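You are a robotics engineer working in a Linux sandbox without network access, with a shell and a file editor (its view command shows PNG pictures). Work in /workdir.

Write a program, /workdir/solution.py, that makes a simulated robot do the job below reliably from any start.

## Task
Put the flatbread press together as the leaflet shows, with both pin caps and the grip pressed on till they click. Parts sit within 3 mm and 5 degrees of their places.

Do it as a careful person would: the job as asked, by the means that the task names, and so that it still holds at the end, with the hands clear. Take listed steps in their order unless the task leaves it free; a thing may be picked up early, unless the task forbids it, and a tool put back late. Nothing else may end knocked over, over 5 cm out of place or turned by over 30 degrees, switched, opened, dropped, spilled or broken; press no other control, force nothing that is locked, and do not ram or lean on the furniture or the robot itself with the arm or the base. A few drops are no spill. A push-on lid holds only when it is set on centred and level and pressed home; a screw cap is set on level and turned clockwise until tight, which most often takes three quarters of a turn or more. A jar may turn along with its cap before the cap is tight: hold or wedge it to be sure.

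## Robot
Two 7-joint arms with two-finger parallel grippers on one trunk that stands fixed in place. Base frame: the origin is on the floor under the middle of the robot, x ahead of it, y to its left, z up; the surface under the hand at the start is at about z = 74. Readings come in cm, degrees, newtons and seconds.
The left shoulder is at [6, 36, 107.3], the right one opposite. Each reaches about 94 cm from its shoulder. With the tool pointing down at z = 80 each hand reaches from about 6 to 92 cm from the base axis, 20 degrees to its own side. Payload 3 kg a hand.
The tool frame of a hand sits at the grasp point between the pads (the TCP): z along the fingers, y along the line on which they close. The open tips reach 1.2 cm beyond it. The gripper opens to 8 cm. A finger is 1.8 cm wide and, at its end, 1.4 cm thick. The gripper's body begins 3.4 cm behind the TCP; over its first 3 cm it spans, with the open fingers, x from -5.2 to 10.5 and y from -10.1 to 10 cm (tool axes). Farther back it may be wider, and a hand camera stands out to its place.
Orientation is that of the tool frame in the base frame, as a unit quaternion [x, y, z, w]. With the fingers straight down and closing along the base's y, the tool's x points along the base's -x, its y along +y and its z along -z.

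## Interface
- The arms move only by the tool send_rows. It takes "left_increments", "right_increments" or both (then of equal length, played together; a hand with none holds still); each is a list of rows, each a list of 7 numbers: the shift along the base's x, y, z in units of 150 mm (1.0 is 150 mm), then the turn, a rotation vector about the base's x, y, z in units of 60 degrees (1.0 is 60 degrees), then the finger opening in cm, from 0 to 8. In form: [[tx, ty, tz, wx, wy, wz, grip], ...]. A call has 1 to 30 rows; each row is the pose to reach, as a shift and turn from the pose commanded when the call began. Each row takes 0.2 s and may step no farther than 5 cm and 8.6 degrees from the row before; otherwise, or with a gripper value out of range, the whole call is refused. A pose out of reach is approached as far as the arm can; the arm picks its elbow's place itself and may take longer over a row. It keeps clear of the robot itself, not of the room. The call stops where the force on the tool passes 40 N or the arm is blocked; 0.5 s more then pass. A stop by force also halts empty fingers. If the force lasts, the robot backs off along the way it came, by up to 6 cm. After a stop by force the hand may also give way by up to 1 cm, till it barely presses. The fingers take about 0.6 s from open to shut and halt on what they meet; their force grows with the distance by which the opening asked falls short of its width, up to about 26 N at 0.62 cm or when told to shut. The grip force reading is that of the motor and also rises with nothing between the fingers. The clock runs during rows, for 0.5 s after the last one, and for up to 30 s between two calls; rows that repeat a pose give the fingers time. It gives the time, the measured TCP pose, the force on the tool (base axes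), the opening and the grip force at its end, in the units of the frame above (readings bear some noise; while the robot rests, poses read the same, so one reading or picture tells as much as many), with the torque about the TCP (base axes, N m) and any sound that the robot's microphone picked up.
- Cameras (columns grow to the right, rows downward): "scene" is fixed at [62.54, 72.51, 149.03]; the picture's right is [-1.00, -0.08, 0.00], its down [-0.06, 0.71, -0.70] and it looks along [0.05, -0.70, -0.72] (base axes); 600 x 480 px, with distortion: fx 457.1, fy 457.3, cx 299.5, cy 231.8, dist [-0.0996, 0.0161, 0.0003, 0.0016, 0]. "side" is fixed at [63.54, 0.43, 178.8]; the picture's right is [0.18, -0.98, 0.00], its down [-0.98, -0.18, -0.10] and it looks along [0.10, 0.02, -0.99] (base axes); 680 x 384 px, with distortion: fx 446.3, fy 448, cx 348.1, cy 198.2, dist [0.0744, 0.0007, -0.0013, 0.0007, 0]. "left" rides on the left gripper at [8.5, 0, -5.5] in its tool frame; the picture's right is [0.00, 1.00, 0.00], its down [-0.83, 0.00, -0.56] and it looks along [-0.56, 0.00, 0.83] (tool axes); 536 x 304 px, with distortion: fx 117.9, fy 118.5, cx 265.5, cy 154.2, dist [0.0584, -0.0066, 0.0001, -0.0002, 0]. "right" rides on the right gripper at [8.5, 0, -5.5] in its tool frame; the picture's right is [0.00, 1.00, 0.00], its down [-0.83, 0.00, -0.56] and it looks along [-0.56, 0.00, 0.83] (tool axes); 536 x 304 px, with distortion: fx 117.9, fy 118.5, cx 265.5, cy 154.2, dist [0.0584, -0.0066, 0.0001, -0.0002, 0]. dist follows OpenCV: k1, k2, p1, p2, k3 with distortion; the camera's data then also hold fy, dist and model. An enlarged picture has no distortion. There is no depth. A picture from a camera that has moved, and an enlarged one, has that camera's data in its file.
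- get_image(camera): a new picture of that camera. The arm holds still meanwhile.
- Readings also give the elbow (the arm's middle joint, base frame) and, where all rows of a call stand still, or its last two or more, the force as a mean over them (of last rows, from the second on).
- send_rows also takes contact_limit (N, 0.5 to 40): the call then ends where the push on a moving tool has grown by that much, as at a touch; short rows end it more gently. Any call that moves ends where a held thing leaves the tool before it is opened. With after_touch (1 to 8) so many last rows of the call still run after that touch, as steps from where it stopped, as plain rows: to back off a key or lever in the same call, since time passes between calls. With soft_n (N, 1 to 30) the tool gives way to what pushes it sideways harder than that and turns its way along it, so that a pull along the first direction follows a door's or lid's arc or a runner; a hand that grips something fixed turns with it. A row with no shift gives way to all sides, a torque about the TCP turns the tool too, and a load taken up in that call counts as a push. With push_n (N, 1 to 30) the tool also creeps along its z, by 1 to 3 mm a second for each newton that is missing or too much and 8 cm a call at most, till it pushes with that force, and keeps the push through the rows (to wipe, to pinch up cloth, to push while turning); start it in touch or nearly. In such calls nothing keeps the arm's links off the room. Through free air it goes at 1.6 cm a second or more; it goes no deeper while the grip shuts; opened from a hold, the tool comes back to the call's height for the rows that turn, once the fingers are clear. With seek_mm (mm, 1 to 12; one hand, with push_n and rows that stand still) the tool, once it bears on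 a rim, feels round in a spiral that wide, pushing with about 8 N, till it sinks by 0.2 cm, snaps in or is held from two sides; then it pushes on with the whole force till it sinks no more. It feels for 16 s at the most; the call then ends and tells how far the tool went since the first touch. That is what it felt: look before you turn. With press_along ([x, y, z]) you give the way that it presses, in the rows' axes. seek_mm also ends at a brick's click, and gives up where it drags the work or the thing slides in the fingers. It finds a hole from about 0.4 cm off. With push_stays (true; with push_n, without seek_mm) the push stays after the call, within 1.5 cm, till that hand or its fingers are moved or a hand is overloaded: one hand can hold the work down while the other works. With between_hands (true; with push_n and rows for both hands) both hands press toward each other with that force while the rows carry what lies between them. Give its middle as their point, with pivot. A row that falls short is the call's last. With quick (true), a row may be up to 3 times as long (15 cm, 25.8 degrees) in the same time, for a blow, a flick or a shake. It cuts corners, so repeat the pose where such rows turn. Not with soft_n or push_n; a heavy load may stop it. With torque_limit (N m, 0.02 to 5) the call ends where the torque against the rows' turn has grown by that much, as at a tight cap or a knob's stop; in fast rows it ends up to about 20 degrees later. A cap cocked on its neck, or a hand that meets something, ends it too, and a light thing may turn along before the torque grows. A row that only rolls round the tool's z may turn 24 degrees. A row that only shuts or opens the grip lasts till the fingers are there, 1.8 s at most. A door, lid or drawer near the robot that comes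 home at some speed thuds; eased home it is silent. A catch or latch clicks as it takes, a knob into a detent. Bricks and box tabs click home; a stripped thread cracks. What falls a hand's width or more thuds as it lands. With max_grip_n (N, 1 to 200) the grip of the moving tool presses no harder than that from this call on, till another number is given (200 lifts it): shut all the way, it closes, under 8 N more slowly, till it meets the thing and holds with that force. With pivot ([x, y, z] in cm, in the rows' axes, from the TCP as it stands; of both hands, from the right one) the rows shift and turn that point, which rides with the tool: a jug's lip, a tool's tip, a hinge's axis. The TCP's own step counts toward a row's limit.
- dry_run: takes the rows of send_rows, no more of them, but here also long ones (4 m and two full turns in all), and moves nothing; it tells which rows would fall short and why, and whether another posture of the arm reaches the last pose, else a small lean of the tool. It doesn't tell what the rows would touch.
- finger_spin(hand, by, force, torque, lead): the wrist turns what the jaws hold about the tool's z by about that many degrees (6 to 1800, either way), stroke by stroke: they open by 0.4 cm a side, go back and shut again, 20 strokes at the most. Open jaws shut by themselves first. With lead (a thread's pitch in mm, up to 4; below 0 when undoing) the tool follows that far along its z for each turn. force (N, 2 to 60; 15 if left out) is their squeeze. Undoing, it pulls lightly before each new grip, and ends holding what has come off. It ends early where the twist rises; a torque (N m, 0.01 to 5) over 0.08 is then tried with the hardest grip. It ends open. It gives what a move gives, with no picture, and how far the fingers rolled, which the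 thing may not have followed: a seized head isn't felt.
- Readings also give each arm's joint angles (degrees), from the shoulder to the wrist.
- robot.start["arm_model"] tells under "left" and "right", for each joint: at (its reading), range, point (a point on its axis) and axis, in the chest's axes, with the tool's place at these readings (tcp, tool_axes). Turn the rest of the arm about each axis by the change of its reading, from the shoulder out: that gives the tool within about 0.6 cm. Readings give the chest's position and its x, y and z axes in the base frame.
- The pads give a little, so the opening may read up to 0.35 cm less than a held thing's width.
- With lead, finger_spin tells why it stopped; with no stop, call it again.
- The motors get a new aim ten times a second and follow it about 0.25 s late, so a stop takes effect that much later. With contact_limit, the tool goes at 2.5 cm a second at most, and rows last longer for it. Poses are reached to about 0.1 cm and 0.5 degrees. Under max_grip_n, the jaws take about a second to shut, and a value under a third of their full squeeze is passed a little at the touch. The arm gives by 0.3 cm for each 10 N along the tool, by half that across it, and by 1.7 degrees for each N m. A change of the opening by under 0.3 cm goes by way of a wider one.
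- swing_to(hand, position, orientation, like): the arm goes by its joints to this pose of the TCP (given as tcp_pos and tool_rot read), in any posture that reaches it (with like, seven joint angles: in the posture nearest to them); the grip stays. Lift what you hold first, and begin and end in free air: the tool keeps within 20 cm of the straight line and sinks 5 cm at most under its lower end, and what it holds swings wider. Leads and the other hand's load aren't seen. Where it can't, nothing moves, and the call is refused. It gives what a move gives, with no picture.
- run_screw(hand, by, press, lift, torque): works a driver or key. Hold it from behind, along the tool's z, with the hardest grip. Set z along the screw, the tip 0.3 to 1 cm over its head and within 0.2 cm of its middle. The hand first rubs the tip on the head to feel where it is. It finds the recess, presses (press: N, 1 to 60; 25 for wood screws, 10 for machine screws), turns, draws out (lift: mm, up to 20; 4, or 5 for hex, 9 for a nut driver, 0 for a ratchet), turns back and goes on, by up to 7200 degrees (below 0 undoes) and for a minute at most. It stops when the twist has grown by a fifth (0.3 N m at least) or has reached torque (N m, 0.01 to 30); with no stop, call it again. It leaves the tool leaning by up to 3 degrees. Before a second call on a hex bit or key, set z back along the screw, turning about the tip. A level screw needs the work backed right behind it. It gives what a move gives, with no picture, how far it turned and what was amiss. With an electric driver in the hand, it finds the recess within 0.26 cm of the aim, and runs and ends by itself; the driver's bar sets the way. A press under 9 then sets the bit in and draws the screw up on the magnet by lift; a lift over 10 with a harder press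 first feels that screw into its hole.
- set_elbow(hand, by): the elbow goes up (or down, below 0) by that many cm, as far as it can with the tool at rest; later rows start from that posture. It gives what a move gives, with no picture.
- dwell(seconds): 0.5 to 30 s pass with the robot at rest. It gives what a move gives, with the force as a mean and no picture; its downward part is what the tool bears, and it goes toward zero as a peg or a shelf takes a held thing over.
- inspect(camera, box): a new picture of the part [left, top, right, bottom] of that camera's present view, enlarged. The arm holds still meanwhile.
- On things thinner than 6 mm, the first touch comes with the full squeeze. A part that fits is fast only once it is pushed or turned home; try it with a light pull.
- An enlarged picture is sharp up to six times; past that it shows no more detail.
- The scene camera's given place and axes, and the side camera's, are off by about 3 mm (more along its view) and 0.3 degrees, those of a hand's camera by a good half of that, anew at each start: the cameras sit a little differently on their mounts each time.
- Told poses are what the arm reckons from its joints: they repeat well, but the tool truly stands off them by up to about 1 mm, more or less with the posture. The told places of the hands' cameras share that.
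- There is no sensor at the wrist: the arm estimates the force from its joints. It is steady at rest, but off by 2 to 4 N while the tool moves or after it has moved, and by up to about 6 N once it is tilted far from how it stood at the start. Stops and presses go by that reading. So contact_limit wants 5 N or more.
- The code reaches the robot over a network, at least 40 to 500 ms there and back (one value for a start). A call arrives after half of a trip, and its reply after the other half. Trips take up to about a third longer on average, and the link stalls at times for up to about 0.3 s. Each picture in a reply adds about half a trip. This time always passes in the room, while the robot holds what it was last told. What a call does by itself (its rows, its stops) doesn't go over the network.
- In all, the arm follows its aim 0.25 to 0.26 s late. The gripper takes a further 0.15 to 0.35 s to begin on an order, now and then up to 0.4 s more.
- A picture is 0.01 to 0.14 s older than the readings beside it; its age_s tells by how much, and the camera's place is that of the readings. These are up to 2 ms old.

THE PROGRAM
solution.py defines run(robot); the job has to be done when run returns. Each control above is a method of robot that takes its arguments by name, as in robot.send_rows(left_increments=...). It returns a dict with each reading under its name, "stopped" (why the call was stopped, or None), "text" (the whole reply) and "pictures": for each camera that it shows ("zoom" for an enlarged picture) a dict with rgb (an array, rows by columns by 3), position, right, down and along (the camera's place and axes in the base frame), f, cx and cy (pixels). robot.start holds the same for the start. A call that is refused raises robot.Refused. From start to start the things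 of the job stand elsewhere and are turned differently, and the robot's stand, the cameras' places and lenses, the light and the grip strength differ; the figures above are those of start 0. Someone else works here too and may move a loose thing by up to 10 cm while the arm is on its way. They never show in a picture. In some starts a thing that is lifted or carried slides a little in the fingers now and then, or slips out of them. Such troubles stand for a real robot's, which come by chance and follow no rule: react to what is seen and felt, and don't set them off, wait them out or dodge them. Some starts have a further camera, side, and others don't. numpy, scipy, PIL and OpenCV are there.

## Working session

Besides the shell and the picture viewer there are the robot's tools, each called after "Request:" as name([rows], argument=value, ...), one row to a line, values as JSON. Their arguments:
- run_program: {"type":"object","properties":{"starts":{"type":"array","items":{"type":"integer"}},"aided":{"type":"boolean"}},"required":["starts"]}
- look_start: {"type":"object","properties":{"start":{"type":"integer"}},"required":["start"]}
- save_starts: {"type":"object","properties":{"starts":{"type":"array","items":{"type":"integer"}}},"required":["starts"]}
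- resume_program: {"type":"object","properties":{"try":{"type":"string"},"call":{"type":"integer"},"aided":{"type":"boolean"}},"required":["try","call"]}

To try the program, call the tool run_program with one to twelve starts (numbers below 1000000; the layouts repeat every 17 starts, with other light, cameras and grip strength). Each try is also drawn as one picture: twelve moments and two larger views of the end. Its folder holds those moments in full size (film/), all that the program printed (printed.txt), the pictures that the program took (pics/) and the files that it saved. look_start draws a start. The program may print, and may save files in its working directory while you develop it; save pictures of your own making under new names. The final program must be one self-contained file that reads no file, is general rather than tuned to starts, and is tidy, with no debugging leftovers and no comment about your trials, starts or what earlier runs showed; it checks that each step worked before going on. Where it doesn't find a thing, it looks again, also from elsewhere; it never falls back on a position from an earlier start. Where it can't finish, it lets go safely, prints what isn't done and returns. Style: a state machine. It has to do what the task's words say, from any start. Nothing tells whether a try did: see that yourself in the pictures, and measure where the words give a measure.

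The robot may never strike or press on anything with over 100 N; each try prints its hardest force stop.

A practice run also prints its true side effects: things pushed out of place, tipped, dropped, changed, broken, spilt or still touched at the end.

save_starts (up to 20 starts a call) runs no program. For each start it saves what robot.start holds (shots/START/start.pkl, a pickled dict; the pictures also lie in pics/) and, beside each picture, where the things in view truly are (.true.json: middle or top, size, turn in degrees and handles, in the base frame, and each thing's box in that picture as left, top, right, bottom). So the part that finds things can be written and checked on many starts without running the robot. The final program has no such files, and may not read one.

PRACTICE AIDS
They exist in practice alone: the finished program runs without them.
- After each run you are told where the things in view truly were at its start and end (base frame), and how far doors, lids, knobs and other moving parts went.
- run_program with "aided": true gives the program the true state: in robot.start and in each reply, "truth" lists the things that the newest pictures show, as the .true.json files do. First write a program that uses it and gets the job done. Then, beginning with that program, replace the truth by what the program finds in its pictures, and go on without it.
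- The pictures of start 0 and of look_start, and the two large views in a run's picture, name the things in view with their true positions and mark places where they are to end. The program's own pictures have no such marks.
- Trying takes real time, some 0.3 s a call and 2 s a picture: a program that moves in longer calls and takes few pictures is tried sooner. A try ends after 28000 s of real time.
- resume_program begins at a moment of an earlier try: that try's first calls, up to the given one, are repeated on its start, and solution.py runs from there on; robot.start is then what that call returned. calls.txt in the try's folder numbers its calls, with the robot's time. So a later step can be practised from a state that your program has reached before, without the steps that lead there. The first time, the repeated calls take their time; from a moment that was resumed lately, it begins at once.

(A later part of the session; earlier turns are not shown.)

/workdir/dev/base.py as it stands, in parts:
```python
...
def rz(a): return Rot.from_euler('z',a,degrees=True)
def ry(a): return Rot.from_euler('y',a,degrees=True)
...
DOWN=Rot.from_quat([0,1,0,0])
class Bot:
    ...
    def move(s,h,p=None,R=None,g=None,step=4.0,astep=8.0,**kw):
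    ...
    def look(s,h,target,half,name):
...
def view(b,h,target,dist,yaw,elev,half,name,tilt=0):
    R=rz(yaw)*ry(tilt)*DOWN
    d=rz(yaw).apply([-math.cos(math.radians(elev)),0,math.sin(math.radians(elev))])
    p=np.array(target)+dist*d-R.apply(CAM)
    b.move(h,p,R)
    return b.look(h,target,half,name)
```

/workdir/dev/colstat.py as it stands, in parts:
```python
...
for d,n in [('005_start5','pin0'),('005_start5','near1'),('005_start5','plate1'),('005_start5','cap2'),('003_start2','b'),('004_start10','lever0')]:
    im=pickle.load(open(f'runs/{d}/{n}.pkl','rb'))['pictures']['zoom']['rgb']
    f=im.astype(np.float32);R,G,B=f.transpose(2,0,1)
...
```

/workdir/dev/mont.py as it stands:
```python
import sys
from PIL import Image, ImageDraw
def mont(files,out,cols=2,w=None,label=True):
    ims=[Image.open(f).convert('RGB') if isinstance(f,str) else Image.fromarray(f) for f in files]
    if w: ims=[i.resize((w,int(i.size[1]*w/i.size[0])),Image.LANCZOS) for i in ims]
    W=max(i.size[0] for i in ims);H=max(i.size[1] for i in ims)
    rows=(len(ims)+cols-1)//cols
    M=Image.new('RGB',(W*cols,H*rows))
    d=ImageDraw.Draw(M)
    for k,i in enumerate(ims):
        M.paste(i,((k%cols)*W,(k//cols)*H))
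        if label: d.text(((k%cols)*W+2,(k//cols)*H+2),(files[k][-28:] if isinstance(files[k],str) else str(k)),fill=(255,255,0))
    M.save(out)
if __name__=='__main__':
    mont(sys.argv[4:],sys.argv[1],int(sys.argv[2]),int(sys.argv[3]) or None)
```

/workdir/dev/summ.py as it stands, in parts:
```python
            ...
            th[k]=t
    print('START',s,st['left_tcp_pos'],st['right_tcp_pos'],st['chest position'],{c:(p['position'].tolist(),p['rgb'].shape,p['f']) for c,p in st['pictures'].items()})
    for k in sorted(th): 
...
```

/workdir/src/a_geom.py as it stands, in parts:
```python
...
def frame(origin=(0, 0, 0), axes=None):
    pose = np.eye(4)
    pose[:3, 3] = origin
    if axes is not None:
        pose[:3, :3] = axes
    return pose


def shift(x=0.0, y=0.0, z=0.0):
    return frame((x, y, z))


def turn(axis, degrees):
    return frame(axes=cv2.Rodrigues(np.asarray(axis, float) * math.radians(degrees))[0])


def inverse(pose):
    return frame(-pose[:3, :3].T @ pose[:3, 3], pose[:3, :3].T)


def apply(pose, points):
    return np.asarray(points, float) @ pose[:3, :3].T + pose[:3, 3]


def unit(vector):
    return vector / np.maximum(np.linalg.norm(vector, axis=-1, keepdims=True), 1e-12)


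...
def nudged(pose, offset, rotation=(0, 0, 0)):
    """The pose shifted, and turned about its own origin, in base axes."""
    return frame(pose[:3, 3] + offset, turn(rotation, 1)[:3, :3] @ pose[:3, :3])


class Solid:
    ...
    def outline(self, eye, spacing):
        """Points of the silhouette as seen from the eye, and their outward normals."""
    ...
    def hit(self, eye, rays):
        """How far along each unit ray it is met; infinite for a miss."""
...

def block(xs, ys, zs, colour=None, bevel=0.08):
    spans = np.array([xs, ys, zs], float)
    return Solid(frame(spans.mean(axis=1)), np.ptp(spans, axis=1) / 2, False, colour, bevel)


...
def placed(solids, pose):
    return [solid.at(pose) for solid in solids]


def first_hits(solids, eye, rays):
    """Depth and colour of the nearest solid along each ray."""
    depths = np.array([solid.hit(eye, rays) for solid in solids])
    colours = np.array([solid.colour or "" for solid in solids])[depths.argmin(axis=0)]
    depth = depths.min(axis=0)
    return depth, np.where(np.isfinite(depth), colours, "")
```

View /tmp/m.png

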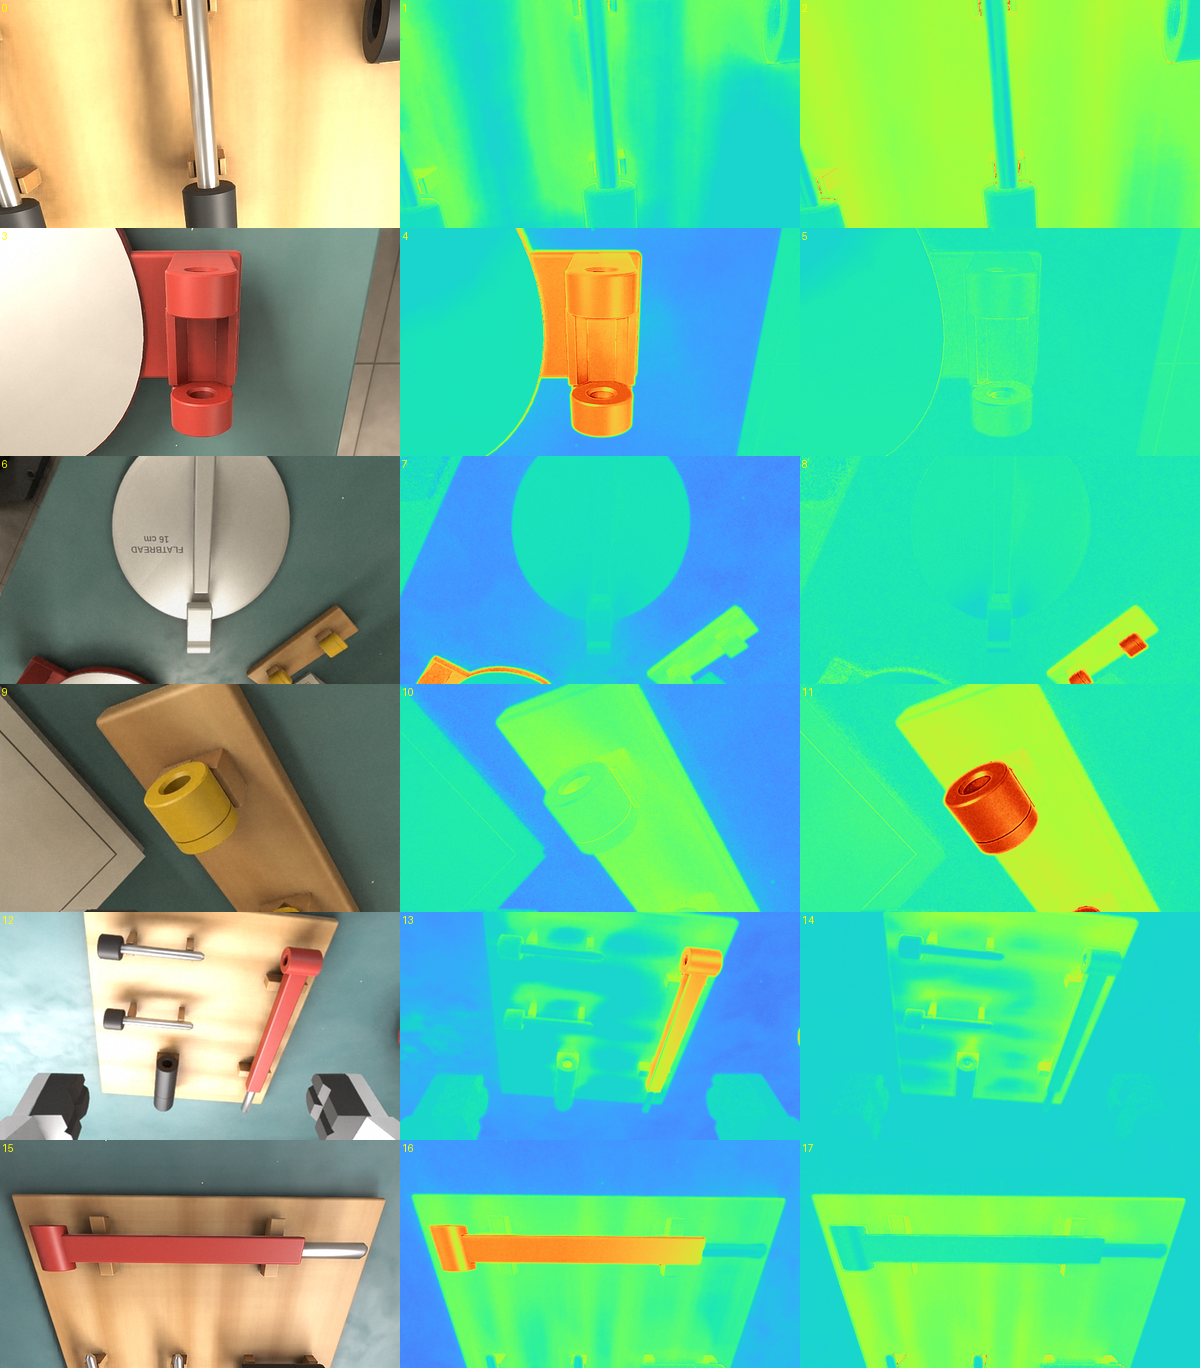

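```bash
cd /workdir; cat > src/c_vision.py <<'E'
# ---------------------------------------------------------------- pictures

def shades(rgb):
    """Redness, yellowness and log brightness of white-balanced pixels."""
    r, g, b = np.moveaxis(rgb, -1, 0)
    return (r - g) / (r + g + 20), (g - b) / (g + b + 20), np.log((r + g + b) / 3 + 10)


def ramp(value, zero, one):
    return np.clip((value - zero) / (one - zero), 0, 1)


def edge_likeness(colour, inside, outside):
    """How much a step between two colours looks like the border of a thing of that colour."""
    red, yellow, light = shades(inside)
    d_red, d_yellow, d_light = (a - b for a, b in zip((red, yellow, light), shades(outside)))
    tint, d_tint = np.hypot(red, yellow), np.hypot(d_red, d_yellow)
    if colour == "red":
        return ramp(d_red, 0.04, 0.18) * ramp(red, 0.12, 0.25)
    if colour == "yellow":
        return ramp(d_yellow, 0.05, 0.18) * ramp(yellow, 0.22, 0.38)
    if colour == "wood":
        return ramp(d_red + d_yellow, 0.02, 0.12)
    if colour == "black":
        step = np.maximum(ramp(d_tint, 0.03, 0.12), ramp(d_light, 0.1, 0.5))
        return step * ramp(tint, 0.2, 0.1) * ramp(light, 5.25, 4.85)
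    if colour == "steel":
        step = np.maximum(ramp(d_tint, 0.02, 0.09), 0.3 * ramp(np.abs(d_light), 0.05, 0.4))
        return step * ramp(tint, 0.22, 0.1)
    step = np.maximum(ramp(d_tint, 0.02, 0.09), 0.8 * ramp(np.abs(d_light), 0.04, 0.3))
    return step * ramp(tint, 0.22, 0.1)


class Picture:
    """A white-balanced picture, its camera, and what is known to stand in its way."""

    def __init__(self, data, pose=None, gains=(1, 1, 1), screens=()):
        self.rgb = cv2.GaussianBlur(data["rgb"] * np.float32(gains), (0, 0), 0.7)
        self.pose = self.told_pose(data) if pose is None else pose
        self.eye = self.pose[:3, 3]
        self.focal = np.array([data["f"], data.get("fy", data["f"])])
        self.centre = np.array([data["cx"], data["cy"]])
        self.lens = data.get("dist", (0, 0))
        self.size = np.array(self.rgb.shape[1::-1])
        self.screens = list(screens)

    @staticmethod
    def told_pose(data):
        axes = np.column_stack([data["right"], data["down"], data["along"]])
        return frame(data["position"], Rotation.from_matrix(axes).as_matrix())

    def project(self, points):
        local = (np.asarray(points, float) - self.eye) @ self.pose[:3, :3]
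        flat = local[..., :2] / np.maximum(local[..., 2:], 1e-3)
        square = np.minimum(np.sum(flat ** 2, axis=-1, keepdims=True), 6.0)
        return flat * (1 + self.lens[0] * square + self.lens[1] * square ** 2) * self.focal + self.centre

    def contains(self, pixels, margin=3):
        return np.all((pixels > margin) & (pixels < self.size - 1 - margin), axis=-1)

    def sample(self, pixels):
        flat = np.float32(pixels).reshape(len(pixels), -1, 2)
        rgb = cv2.remap(self.rgb, flat, None, cv2.INTER_LINEAR, borderMode=cv2.BORDER_REPLICATE)
        return rgb.reshape(*pixels.shape[:-1], 3)


class Contour:
    """The visible outline of some solids in a picture, and the edges found across it."""

    def __init__(self, picture, solids, others, reach, spacing):
        eye = picture.eye
        outlines = [solid.outline(eye, spacing) for solid in solids]
        points, normals = (np.concatenate(a) for a in zip(*outlines))
        owner = np.repeat(np.arange(len(solids)), [len(o[0]) for o in outlines])
        colours = np.array([solid.colour or "" for solid in solids])[owner]
        depth = np.linalg.norm(points - eye, axis=1)
        aside = (2.5 * depth / picture.focal[0] + 0.06)[:, None] * normals
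        everything = [*solids, *others, *picture.screens]
        behind, backdrop = first_hits(everything, eye, unit(points + aside - eye))
        front, _ = first_hits(everything, eye, unit(points - eye))
        keep = (behind > depth - 0.3) & (front > depth - 0.8) & (backdrop != colours)
        keep &= (colours != "") & picture.contains(picture.project(points), 5)
        self.points, self.normals, self.owner = points[keep], normals[keep], owner[keep]
        self.pixels = picture.project(self.points)
        self.scale = np.zeros(0)
        self.offsets = self.weights = np.zeros((0, 1))
        if keep.any():
            self._search(picture, colours[keep], reach)

    def _search(self, picture, colours, reach):
        tangents = unit(np.cross(self.normals, self.points - picture.eye))
        tangents = unit(picture.project(self.points + 0.01 * tangents) - self.pixels)
        across = tangents[:, ::-1] * (1, -1)
        moved = picture.project(self.points + 0.01 * self.normals) - self.pixels
        scale = np.sum(moved * across, axis=1) / 0.01
        across, self.scale = across * np.sign(scale)[:, None], np.abs(scale)
        span = int(np.clip(reach * np.median(self.scale), 4, 80))
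        steps = np.arange(-span - 3, span + 4)
        lines = self.pixels[:, None] + steps[:, None] * across[:, None]
        rgb = np.mean([picture.sample(lines + k * tangents[:, None]) for k in (-1.5, 0, 1.5)], axis=0)
        slope = np.linalg.norm(rgb[:, 3:-1] - rgb[:, 1:-3], axis=2)
        before, here, after = slope[:, :-2], slope[:, 1:-1], slope[:, 2:]
        peaks = (here > before) & (here >= after) & (here > 5)
        fine = 0.5 * (after - before) / np.maximum(2 * here - before - after, 1e-6)
        self.offsets = (steps[3:-3] + np.clip(fine, -0.5, 0.5)) / self.scale[:, None]
        inside, outside = (rgb[:, :-6] + rgb[:, 1:-5]) / 2, (rgb[:, 6:] + rgb[:, 5:-1]) / 2
        sharp = ramp(here / (np.linalg.norm(outside - inside, axis=2) + 1), 0.2, 0.45)
        self.weights = peaks * sharp
        for colour in set(colours):
            rows = colours == colour
            self.weights[rows] *= edge_likeness(colour, inside[rows], outside[rows])

    def match(self, expected, width):
        """For each point, the offset of the edge near the expected one, and the trust in it."""
        width = np.maximum(width, 1.0 / self.scale)[:, None]
        near = self.weights * np.exp(-0.5 * ((self.offsets - expected[:, None]) / width) ** 2)
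        sharp = near ** 2
        return np.sum(sharp * self.offsets, axis=1) / (sharp.sum(axis=1) + 1e-9), near.max(axis=1)


Fit = collections.namedtuple("Fit", "pose quality seen")


def fit_pose(pictures, solids, guess, spread, others=(), reach=0.8, spacing=0.25):
    """Moves the solids from the guessed pose till their outline lies on the pictures' edges.

    spread tells how far the guess may be off: cm along, then degrees about, its own axes.
    The quality is the share of the outline that found an edge; seen is its length in view.
    """
    spread = np.maximum(np.r_[spread[:3], np.radians(spread[3:])], 1e-5)
    to_own = np.kron(np.eye(2), guess[:3, :3].T)
    stiffness = to_own.T @ np.diag(spread ** -2.0) @ to_own
    pose, total, trust = guess, np.zeros(6), np.zeros(0)
    for width in np.geomspace(reach / 2, 0.03, 5):
        contours = [Contour(p, placed(solids, pose), others, 2.5 * width, spacing) for p in pictures]
        slopes = [np.hstack([c.normals, np.cross(c.points - pose[:3, 3], c.normals)]) for c in contours]
        stacked = np.vstack(slopes)
        if len(stacked) < 6:
            return Fit(guess, 0.0, 0.0)
        noise = 1.0 / np.concatenate([c.scale for c in contours]) + width
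        step = np.zeros(6)
        for _ in range(5):
            matches = [c.match(s @ step, width) for c, s in zip(contours, slopes)]
            offsets, trust = (np.concatenate(a) for a in zip(*matches))
            weighted = stacked.T * trust / noise ** 2
            step = np.linalg.solve(weighted @ stacked + stiffness, weighted @ offsets - stiffness @ total)
        total += step
        pose = nudged(pose, step[:3], np.degrees(step[3:]))
    return Fit(pose, float(np.mean(ramp(trust, 0.02, 0.3))), len(trust) * spacing)
E
cat > src/_head.py <<'E'
"""Assembles the flatbread press: plate, pin, cap, lever, pin, cap, grip."""

import collections
import itertools
import math

import cv2
import numpy as np
from scipy.spatial.transform import Rotation
E
cat > dev/load.py <<'E'
import glob,sys,pickle,os
sys.path.insert(0,'/workdir/dev')
from mont import mont
for _f in sorted(glob.glob('/workdir/src/*.py')):
    exec(compile(open(_f).read(),_f,'exec'))
np.set_printoptions(precision=3,suppress=True,linewidth=170)
def overlay(pic,solids,others=(),spacing=0.15,im=None):
    if im is None: im=np.clip(pic.rgb,0,255).astype(np.uint8).copy()
    c=Contour(pic,solids,others,0.1,spacing)
    if len(c.points):
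        o,t=c.match(np.zeros(len(c.points)),0.03)
        for p,w in zip(c.pixels,t):
            cv2.circle(im,(int(p[0]*16),int(p[1]*16)),12,(0,255,0) if w>0.2 else (255,0,255),-1,cv2.LINE_AA,4)
    return im
E
cat > dev/bundle.py <<'E'
exec(open('/workdir/dev/load.py').read())
from scipy.optimize import least_squares
D='runs/005_start5/'
P=dict(bx=72,by=3.5,bw=0,dr=8,dr2=8,dz=2.0,dz0=1.7,db=0.4,fx=10.4,nx=10.4,fz=4.3,nz=6.6,lr=1.1,lo=2.55,li=1.35,tf=12,tn=12,tw=2.55,tz=1.6,pw=1.05,
 px=67.6-1.75*math.cos(math.radians(-48)),py=27.2-1.75*math.sin(math.radians(-48)),pw_=-48,pr=8,pt=0.8,kx=10.4,kz=2.3,kr=1.1,kw=1.3,az=2.8,az0=1.8,rw=0.9,r0=-7,r1=3.5,a0=5.8,rz=4.0,
 lx=69.2-9.95*math.cos(math.radians(5)),ly=-17.2-9.95*math.sin(math.radians(5)),lw=5,lz=77,er=1.1,ew=1.3,barw=0.8,barh=0.6,bare=17,tr=0.5,te=20.6,
 n0x=68.3,n0y=-29.4-3.25,n0w=90,nz_=77,hl=0.9,hr=1.0,sr=0.4,se=7.0,
 gx=77.3,gy=-26.5,gw=185,gz=77,gt=0,gr=1.2,gl=3.75,cx=84.1,cy=23.8,cw=-89,cz=76.6,cr=1.0,cl=1.0)
for h in 'LR':
    for k in range(6): P[h+str(k)]=0
def models(p):
    g=type('g',(),p)
    base=[rod((0,0,g.db),(0,0,g.dz0),g.dr,'red'),rod((0,0,g.dz0),(0,0,g.dz),g.dr2,'grey',.03),block((-g.tn,g.tf),(-g.tw,g.tw),(g.db,g.tz),'red',.12)]
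    for x,z in((g.fx,g.fz),(-g.nx,g.nz)):
        base.append(block((x-g.pw,x+g.pw),(-g.lo,g.lo),(g.tz,z-.6),'red'))
        for s in(-1,1): base.append(rod((x,s*g.li,z),(x,s*g.lo,z),g.lr,'red'))
    plate=[rod((0,0,0),(0,0,g.pt),g.pr,'grey',.1),rod((g.kx,-g.kw,g.kz),(g.kx,g.kw,g.kz),g.kr,'grey'),block((8,g.kx-.6),(-g.kw,g.kw),(g.az0,g.az),'grey'),block((g.a0,8.2),(-g.kw,g.kw),(g.pt-.2,g.az),'grey'),block((g.r0,g.r1),(-g.rw,g.rw),(g.pt-.1,g.rz),'rib',.12)]
    lever=[rod((0,-g.ew,0),(0,g.ew,0),g.er,'red'),block((.6,g.bare),(-g.barw,g.barw),(-g.barh,g.barh),'red',.12),rod((g.bare,0,0),(g.te,0,0),g.tr,'steel'),rod((g.te,0,0),(g.te+.4,0,0),g.tr-.2,'steel',.15)]
    pin=[rod((-g.hl,0,0),(g.hl,0,0),g.hr,'black',.1),rod((g.hl,0,0),(g.se,0,0),g.sr,'steel'),rod((g.se,0,0),(g.se+.4,0,0),g.sr-.2,'steel',.1)]
    return dict(base=placed(base,shift(g.bx,g.by,74)@turn(Z,g.bw)),plate=placed(plate,shift(g.px,g.py,74)@turn(Z,g.pw_)),lever=placed(lever,shift(g.lx,g.ly,g.lz)@turn(Z,g.lw)),
      pin=placed(pin,shift(g.n0x,g.n0y,g.nz_)@turn(Z,g.n0w)),grip=placed([rod((-g.gl,0,0),(g.gl,0,0),g.gr,'black',.1)],shift(g.gx,g.gy,g.gz)@turn(Z,g.gw)@turn(Y,g.gt)),
      cap=placed([rod((-g.cl,0,0),(g.cl,0,0),g.cr,'yellow')],shift(g.cx,g.cy,g.cz)@turn(Z,g.cw)))
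M=np.array([[0,1,0],[-.8269,0,-.5623],[-.5623,0,.8269]]).T
views=[];cur=None
for l in open(D+'printed.txt'):
    n=l.split()[0]
    if n in('left','right'):cur=n[0].upper();continue
    if n.startswith('pad'):break
    part={'near':'base','far':'base','disc':'base','knuckle':'plate','tang':'lever','eye':'lever'}.get(n[:-1],n[:-1])
    d=pickle.load(open(D+n+'.pkl','rb'))['pictures']['zoom']
    views.append((n,cur,part,d))
    if n.startswith('lever'): views+= [(n,cur,'pin',d),(n,cur,'grip',d)]
def cam(p,h,d):
    T=Picture.told_pose(d)
    return T@frame(M.T@[p[h+str(k)] for k in range(3)])@turn([p[h+str(k)] for k in range(3,6)],1)
FING=[block((-1.1,1.1),(s*3.9,s*5.5),(-1.2,1.4),'black') for s in(-1,1)]+[block((-1.2,1.2),(s*4.6,s*6.9),(-3.5,-1),'grey') for s in(-1,1)]+[block((-2,2),(-10,10),(-6,-3.4),'grey')]
keys=list(P);P0=dict(P)
for width in(.4,.3,.2,.15,.1,.08,.06,.05,.05):
    m=models(P);obs=[];ims=[]
    for n,h,part,d in views:
        T=cam(P,h,d);pic=Picture(d,T,screens=placed(FING,T@inverse(frame((8.5,0,-5.45),M))))
        oth=[s for k in m if k!=part for s in m[k]]
        c=Contour(pic,m[part],oth,2.5*width,.2)
        if len(c.points)<5: continue
        o,t=c.match(np.zeros(len(c.points)),width)
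        q=c.points+o[:,None]*c.normals
        tg=np.cross(c.normals,c.points-pic.eye);n3=unit(np.cross(q-pic.eye,tg));n3*=np.sign((n3*c.normals).sum(1))[:,None]
        k=t>.15
        obs.append((h,part,d,n3[k]@T[:3,:3],c.owner[k],np.sqrt(t[k]),n))
        if width==.05: ims.append(overlay(pic,m[part],oth))
    def res(x,split=False):
        p=dict(zip(keys,x));m=models(p);out=[]
        for h,part,d,nc,own,w,_ in obs:
            T=cam(p,h,d);n=nc@T[:3,:3].T;r=np.zeros(len(n))
            for i in set(own):
                s=m[part][i];k=own==i;l=np.abs(n[k]@s.pose[:3,:3]);hb=s.half-s.bevel
                r[k]=n[k]@(s.pose[:3,3]-T[:3,3])+s.bevel+(l[:,0]*hb[0]+np.hypot(l[:,1],l[:,2])*hb[1] if s.is_round else l@hb)
            out.append(r*w/.03)
        if split: return out
        sig=lambda k:(.05 if k[1] in'345' else .1) if k[0] in 'LR' else .005 if k in('bx','by','bw') else 1
        out.append(np.array([(p[k]-P0[k])/sig(k) for k in keys]))
        return np.concatenate(out)
    r=least_squares(res,[P[k] for k in keys],loss='soft_l1',max_nfev=4)
    P=dict(zip(keys,r.x))
print({k:round(float(v),3) for k,v in P.items()})
print([(o[-1],round(float(np.std(e)*.03),3)) for o,e in zip(obs,res(r.x,True))])
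pickle.dump(([o[-1] for o in obs],ims),open('/tmp/ims.pkl','wb'))
sel=['pin0','pin1','lever0','near0','near2','disc3','far4','plate0','plate1']
names=[o[-1] for o in obs]
mont([ims[names.index(n)] for n in sel],'/tmp/m.png',3)
E
time python3 dev/bundle.py
```

```text
{'bx': 71.959, 'by': 3.582, 'bw': -0.004, 'dr': 7.993, 'dr2': 7.904, 'dz': 1.599, 'dz0': 1.635, 'db': 0.582, 'fx': 10.4, 'nx': 10.396, 'fz': 3.292, 'nz': 6.235, 'lr': 1.09, 'lo': 2.528, 'li': 1.364, 'tf': 11.987, 'tn': 11.994, 'tw': 2.486, 'tz': 1.428, 'pw': 1.096, 'px': 66.388, 'py': 28.565, 'pw_': -48.366, 'pr': 7.968, 'pt': 0.164, 'kx': 10.5, 'kz': 1.592, 'kr': 0.989, 'kw': 1.226, 'az': 2.225, 'az0': 1.727, 'rw': 0.832, 'r0': -6.976, 'r1': 3.292, 'a0': 5.864, 'rz': 3.757, 'lx': 59.233, 'ly': -18.075, 'lw': 5.119, 'lz': 76.679, 'er': 1.087, 'ew': 1.285, 'barw': 0.751, 'barh': 0.594, 'bare': 16.661, 'tr': 0.489, 'te': 20.645, 'n0x': 68.28, 'n0y': -32.576, 'n0w': 90.161, 'nz_': 76.608, 'hl': 0.931, 'hr': 0.919, 'sr': 0.333, 'se': 7.019, 'gx': 77.105, 'gy': -26.482, 'gw': 185.907, 'gz': 76.752, 'gt': -0.718, 'gr': 1.143, 'gl': 3.496, 'cx': 84.053, 'cy': 23.906, 'cw': -87.255, 'cz': 76.238, 'cr': 0.982, 'cl': 0.988, 'L0': 0.062, 'L1': 0.083, 'L2': 0.527, 'L3': -0.199, 'L4': 0.12, 'L5': 0.189, 'R0': 0.086, 'R1': -0.066, 'R2': 0.585, 'R3': 0.038, 'R4': 0.036, 'R5': -0.012}
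[('pin0', 0.021), ('grip0', 0.012), ('lever0', 0.015), ('lever0', 0.011), ('lever0', 0.006), ('tang0', 0.012), ('eye0', 0.016), ('pin1', 0.025), ('grip1', 0.017), ('lever1', 0.018), ('lever1', 0.037), ('lever1', 0.021), ('tang1', 0.024), ('eye1', 0.018), ('pin2', 0.024), ('grip2', 0.047), ('lever2', 0.015), ('tang2', 0.013), ('eye2', 0.013), ('near0', 0.013), ('disc0', 0.013), ('far0', 0.017), ('near1', 0.016), ('disc1', 0.014), ('far1', 0.021), ('near2', 0.02), ('disc2', 0.017), ('far2', 0.016), ('near3', 0.016), ('disc3', 0.016), ('far3', 0.02), ('far4', 0.013), ('near4', 0.018), ('far5', 0.021), ('near5', 0.016), ('far6', 0.025), ('near6', 0.014), ('plate0', 0.019), ('knuckle0', 0.015), ('plate1', 0.015), ('knuckle1', 0.021), ('plate2', 0.019), ('knuckle2', 0.015), ('cap0', 0.02), ('cap1', 0.014), ('cap2', 0.022)]
real	0m18.371s
user	0m21.543s
sys	0m0.173s
```

View /tmp/m.png

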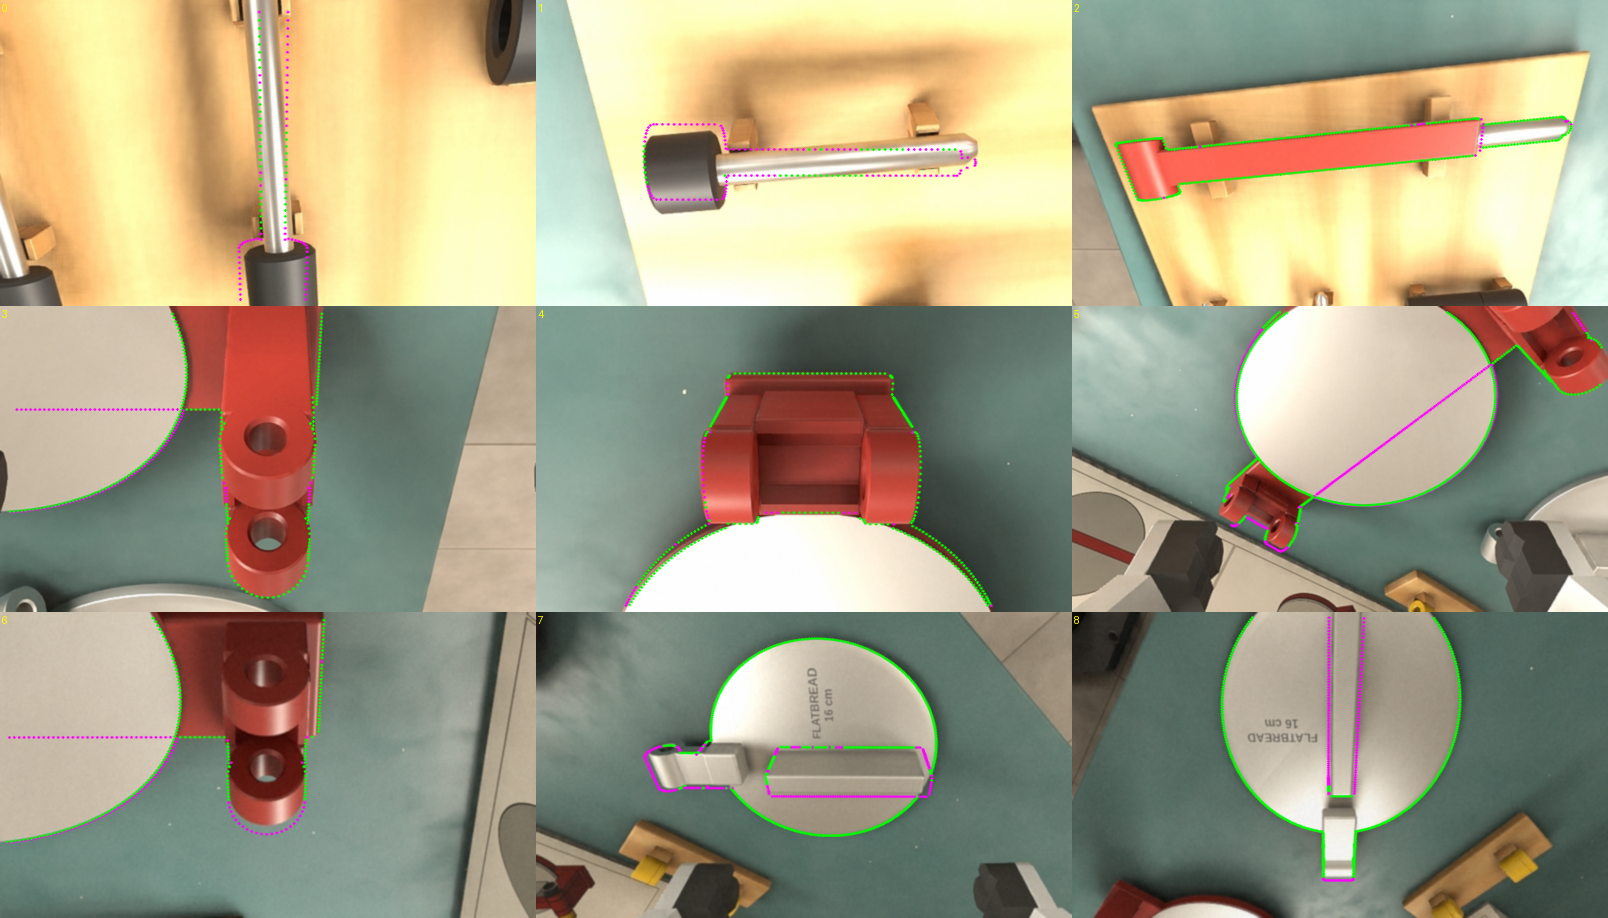

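```bash
cd /workdir; python3 - <<'E'
s=open('src/a_geom.py').read()
i=s.index('def first_hits')
s=s[:i]+'''def ray_depths(solids, eye, points):
    """For each solid, how far from the eye it is met on the way toward each point."""
    rays = unit(points - eye)
    return np.array([solid.hit(eye, rays) for solid in solids])
'''
open('src/a_geom.py','w').write(s)
s=open('src/c_vision.py').read()
old=s[s.index('        colours = np.array([solid.colour or "" for solid in solids])[owner]'):s.index('        keep &= (colours != "")')]
new='''        everything = [*solids, *others, *picture.screens]
        palette = np.array([solid.colour for solid in everything])
        colours = palette[owner]
        depth = np.linalg.norm(points - eye, axis=1)
        front = ray_depths(everything, eye, points)
        front[owner, np.arange(len(owner))] = np.inf
        aside = (2.5 * depth / picture.focal[0] + 0.06)[:, None] * normals
        beside = ray_depths(everything, eye, points + aside)
        blends_in = np.isfinite(beside.min(axis=0)) & (palette[beside.argmin(axis=0)] == colours)
        keep = (front.min(axis=0) > depth - 0.02) & (beside.min(axis=0) > depth - 0.3) & ~blends_in
'''
s=s.replace(old,new)
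open('src/c_vision.py','w').write(s)
s=open('src/a_geom.py').read().replace('colour=None','colour=""');open('src/a_geom.py','w').write(s)
s=open('dev/bundle.py').read()
s=s.replace("n0x=68.3,n0y=-29.4-3.25,n0w=90","n0x=68.3+.28,n0y=-29.4-3.24,n0w=95").replace("fz=4.3","fz=4.1").replace("kz=2.3","kz=2.1").replace("pt=0.8","pt=0.6").replace("az=2.8,az0=1.8","az=2.6,az0=1.6").replace("dz0=1.7,db=0.4","dz0=1.9,db=0.6").replace("dr2=8","dr2=7.9").replace("rw=0.9","rw=0.8")
s=s.replace(".005 if k in('bx','by','bw') else 1",".005 if k in('bx','by','bw') else 1").replace("        return np.concatenate(out)\n","        out.append(np.repeat([(p[k]-P0[k])/.03 for k in('nz','lz','cz','nz_','gz')],100))\n        return np.concatenate(out)\n")
s=s.replace("(.4,.3,.2,.15,.1,.08,.06,.05,.05)","(.4,.3,.3,.2,.2,.15,.1,.08,.06,.05,.05)").replace("'pin0','pin1','lever0','near0','near2','disc3','far4','plate0','plate1'","'pin1','tang0','grip2','far6','disc3','far4','plate0','plate1','knuckle2'")
open('dev/bundle.py','w').write(s)
E
python3 dev/bundle.py | head -1
```

```text
{'bx': 71.965, 'by': 3.578, 'bw': -0.002, 'dr': 7.988, 'dr2': 7.876, 'dz': 1.873, 'dz0': 2.014, 'db': 0.899, 'fx': 10.391, 'nx': 10.406, 'fz': 3.595, 'nz': 6.594, 'lr': 1.081, 'lo': 2.532, 'li': 1.359, 'tf': 11.98, 'tn': 12.01, 'tw': 2.488, 'tz': 1.772, 'pw': 1.094, 'px': 66.392, 'py': 28.563, 'pw_': -48.446, 'pr': 7.941, 'pt': 0.541, 'kx': 10.489, 'kz': 1.821, 'kr': 0.976, 'kw': 1.231, 'az': 2.308, 'az0': 1.179, 'rw': 0.553, 'r0': -7.05, 'r1': 3.384, 'a0': 5.519, 'rz': 3.925, 'lx': 59.225, 'ly': -18.058, 'lw': 5.045, 'lz': 77.003, 'er': 1.088, 'ew': 1.286, 'barw': 0.752, 'barh': 0.596, 'bare': 16.583, 'tr': 0.495, 'te': 20.65, 'n0x': 68.53, 'n0y': -32.618, 'n0w': 94.692, 'nz_': 77.002, 'hl': 0.822, 'hr': 0.988, 'sr': 0.248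, 'se': 7.093, 'gx': 77.144, 'gy': -26.498, 'gw': 185.117, 'gz': 77.001, 'gt': -1.065, 'gr': 1.169, 'gl': 3.502, 'cx': 84.034, 'cy': 23.91, 'cw': -87.098, 'cz': 76.598, 'cr': 0.981, 'cl': 0.986, 'L0': 0.104, 'L1': 0.066, 'L2': 0.216, 'L3': -0.328, 'L4': 0.158, 'L5': 0.174, 'R0': 0.117, 'R1': -0.039, 'R2': 0.256, 'R3': -0.041, 'R4': -0.036, 'R5': 0.001}
```

View /tmp/m.png

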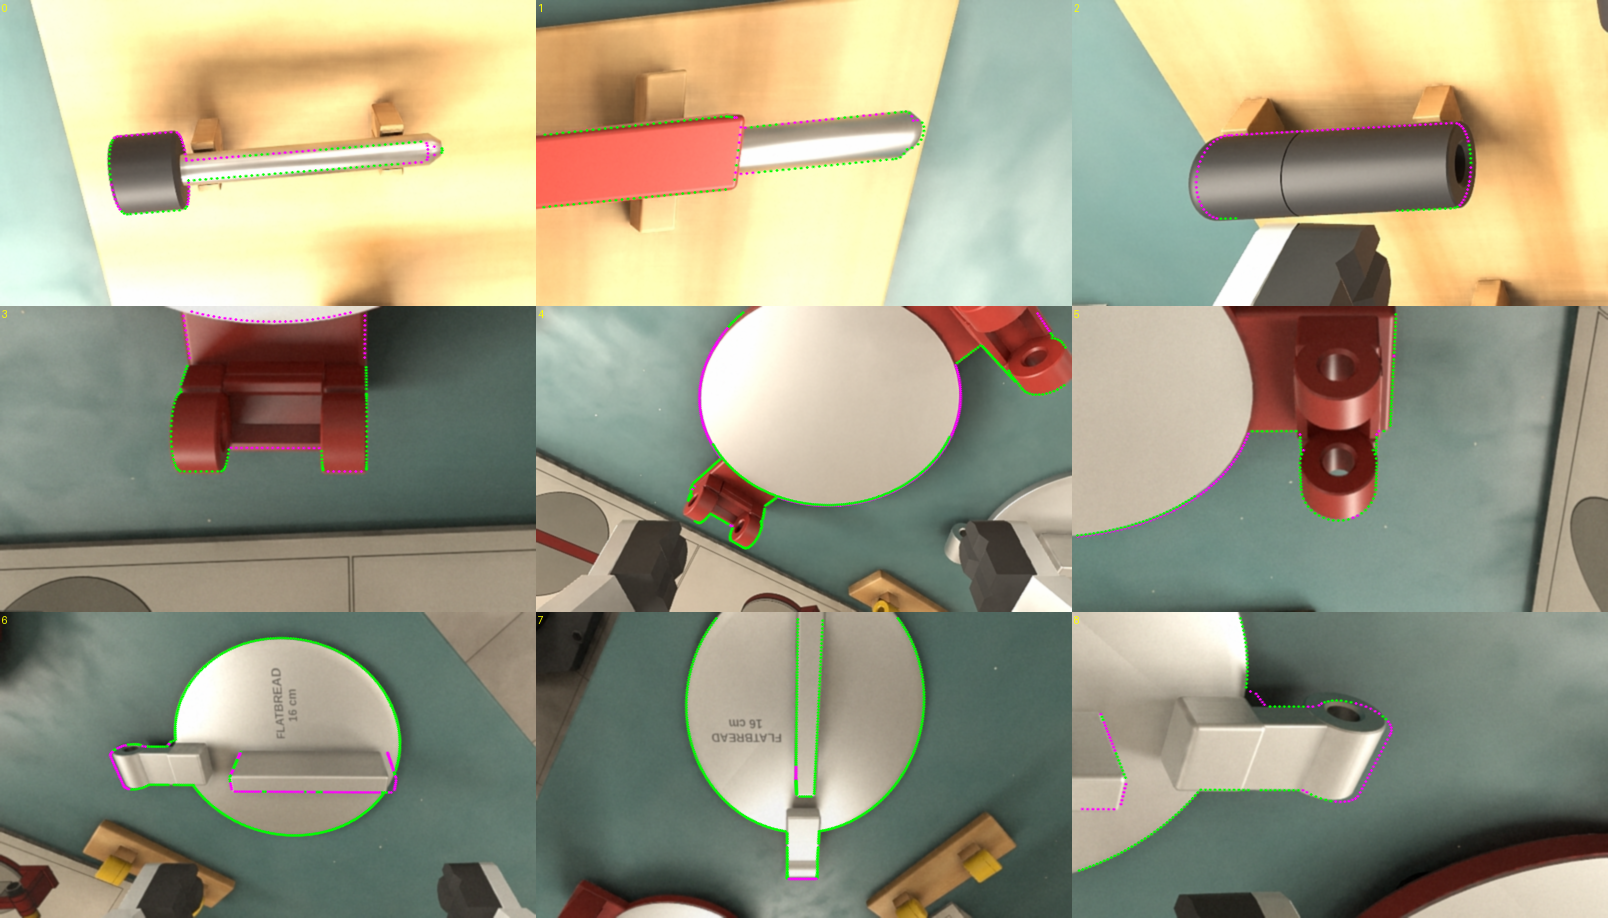

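```bash
cd /workdir; python3 - <<'E'
s=open('src/c_vision.py').read()
s=s.replace("ramp(d_light, 0.1, 0.5))","ramp(-d_light, 0.1, 0.5))")
old=s[s.index('    if colour == "steel":'):s.index('    step = np.maximum(ramp(d_tint, 0.02, 0.09), 0.8')]
s=s.replace(old,'')
s=s.replace("    return step * ramp(tint, 0.22, 0.1)\n","    return step * ramp(tint, 0.36, 0.22)\n")
open('src/c_vision.py','w').write(s)
s=open('dev/bundle.py').read()
s=s.replace("fz=4.1","fz=3.6").replace("kz=2.1","kz=1.6").replace("az=2.6,az0=1.6","az=2.2,az0=1.0").replace("rw=0.8","rw=0.6").replace("r0=-7,r1=3.5","r0=-6.8,r1=3.2").replace("bare=17","bare=16.5").replace("dz=2.0,dz0=1.9,db=0.6","dz=2.0,dz0=1.8,db=0.8").replace("dr2=7.9","dr2=8").replace("tz=1.6","tz=1.8")
s=s.replace("(.4,.3,.3,.2,.2,.15,.1,.08,.06,.05,.05)","(.2,.15,.1,.08,.06,.05,.05)").replace("keys=list(P);P0=dict(P)","keys=list(P);P0=dict(P);P.update(L0=.1,L1=.06,L2=.21,R0=.11,R1=-.04,R2=.25)")
open('dev/bundle.py','w').write(s)
E
python3 dev/bundle.py | head -1
cat > dev/ortho.py <<'E'
exec(open('/workdir/dev/load.py').read())
M=np.array([[0,1,0],[-.8269,0,-.5623],[-.5623,0,.8269]]).T
def pic(n,off):
    d=pickle.load(open('runs/005_start5/'+n+'.pkl','rb'))['pictures']['zoom']
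    return Picture(d,Picture.told_pose(d)@frame(M.T@off))
def ortho(p,T,xs,ys,k):
    gx,gy=np.meshgrid(np.arange(xs[0],xs[1],1/k),np.arange(ys[1],ys[0],-1/k))
    im=np.clip(p.sample(p.project(apply(T,np.stack([gx,gy,0*gx],-1)))),0,255).astype(np.uint8).copy()
    for x in range(xs[0],xs[1]):
        for y in range(ys[0],ys[1]):
            cv2.circle(im,(int((x-xs[0])*k),int((ys[1]-y)*k)),2 if x%5==0 and y%5==0 else 0,(0,0,255),-1)
    return im
R=[.117,-.04,.256];L=[.1,.066,.216]
B=shift(69.6,-24.7,0)@turn(Z,5)
a=ortho(pic('lever1',R),B@shift(z=76.6),(-15,15),(-12,12),20)
b=ortho(pic('lever1',R),B@shift(z=75),(-15,15),(-12,12),20)
mont([a,b],'/tmp/m2.png',2)
E
python3 dev/ortho.py
```

```text
{'bx': 71.958, 'by': 3.578, 'bw': 0.002, 'dr': 7.987, 'dr2': 7.898, 'dz': 1.892, 'dz0': 1.995, 'db': 0.905, 'fx': 10.399, 'nx': 10.399, 'fz': 3.598, 'nz': 6.596, 'lr': 1.082, 'lo': 2.532, 'li': 1.361, 'tf': 12.036, 'tn': 11.997, 'tw': 2.481, 'tz': 1.782, 'pw': 1.094, 'px': 66.392, 'py': 28.565, 'pw_': -48.46, 'pr': 7.941, 'pt': 0.541, 'kx': 10.354, 'kz': 1.548, 'kr': 1.12, 'kw': 1.253, 'az': 2.272, 'az0': 1.205, 'rw': 0.548, 'r0': -6.606, 'r1': 3.346, 'a0': 5.323, 'rz': 3.944, 'lx': 59.222, 'ly': -18.07, 'lw': 5.138, 'lz': 77.005, 'er': 1.088, 'ew': 1.286, 'barw': 0.752, 'barh': 0.595, 'bare': 16.61, 'tr': 0.489, 'te': 20.69, 'n0x': 68.53, 'n0y': -32.614, 'n0w': 95.492, 'nz_': 76.999, 'hl': 0.833, 'hr': 0.986, 'sr': 0.361, 'se': 7.047, 'gx': 77.164, 'gy': -26.492, 'gw': 185.032, 'gz': 77.0, 'gt': -0.52, 'gr': 1.175, 'gl': 3.521, 'cx': 84.024, 'cy': 23.914, 'cw': -87.247, 'cz': 76.598, 'cr': 0.978, 'cl': 0.987, 'L0': 0.117, 'L1': 0.063, 'L2': 0.226, 'L3': -0.362, 'L4': 0.164, 'L5': 0.183, 'R0': 0.102, 'R1': -0.041, 'R2': 0.241, 'R3': 0.008, 'R4': -0.03, 'R5': -0.015}
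```

View /tmp/m2.png

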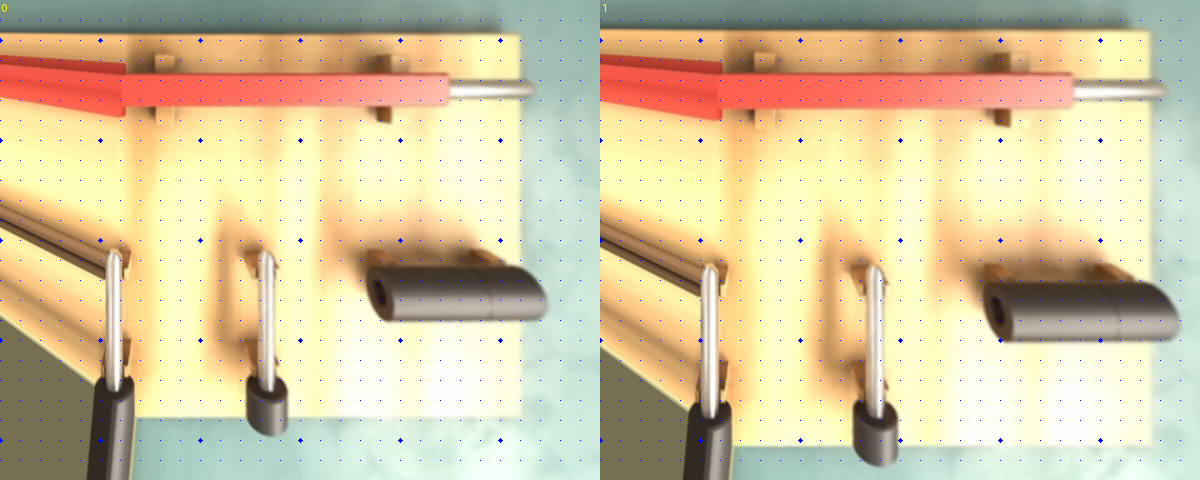

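```bash
cd /workdir
cat dev/base.py > solution.py; cat >> solution.py <<'E'
def dry(b,**tg):
    kw={}
    for h,(p,R) in tg.items():
        kw[h+'_increments']=[[float(x) for x in [*((np.array(p)-b.p[h])/15),*((R*b.R[h].inv()).as_rotvec(degrees=True)/60),b.g[h]]]]
    r=b.r.dry_run(**kw); return r
def run(robot):
    b=Bot(robot)
    b.move('left',[55,30,100],rz(-90)*DOWN)
    b.move('right',[58,-12,100],DOWN,g=2)
    b.move('left',[55,18,108],rz(-90)*ry(-56)*DOWN)
    b.look('left',[55,-12,106],22,'side')
    b.look('left',[55,-12,116],36,'side2')
    b.move('right',[55,-12,100],rz(90)*DOWN,g=2)
    b.look('left',[55,-12,106],22,'back')
    b.move('right',[55,-12,100],rz(0)*DOWN,g=8)
    b.move('right',[55,-12,100],rz(-85)*DOWN,g=8)
    b.move('right',[55,-12,100],rz(-90)*DOWN,g=8)
    b.look('left',[55,-12,106],22,'front')
    b.move('left',[65,20,90],rz(-90)*DOWN,g=2)
    b.move('right',[65,-12,90],DOWN,g=2)
    b.move('right',[65,0,90],rz(90)*DOWN,g=2)
    for y in (14,12,10,8,6): print('upright',y,dry(b,left=([65,y,90],rz(-90)*DOWN))['text'])
    for t in (5,10,15,20,30): print('tilt',t,dry(b,left=([65,7,90],rz(-90)*ry(-t)*DOWN))['text'])
    r=dry(b,left=([65,7,90],rz(-90)*DOWN));print({k:v for k,v in r.items() if k!='truth'})
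    b.move('left',[55,40,100],DOWN)
    for t in (20,30,40,50,60): print('reach',t,dry(b,right=([81.8,8.5,78.3],rz(30)*ry(-t)*DOWN))['text'])
E
```

```text
(no output)
```

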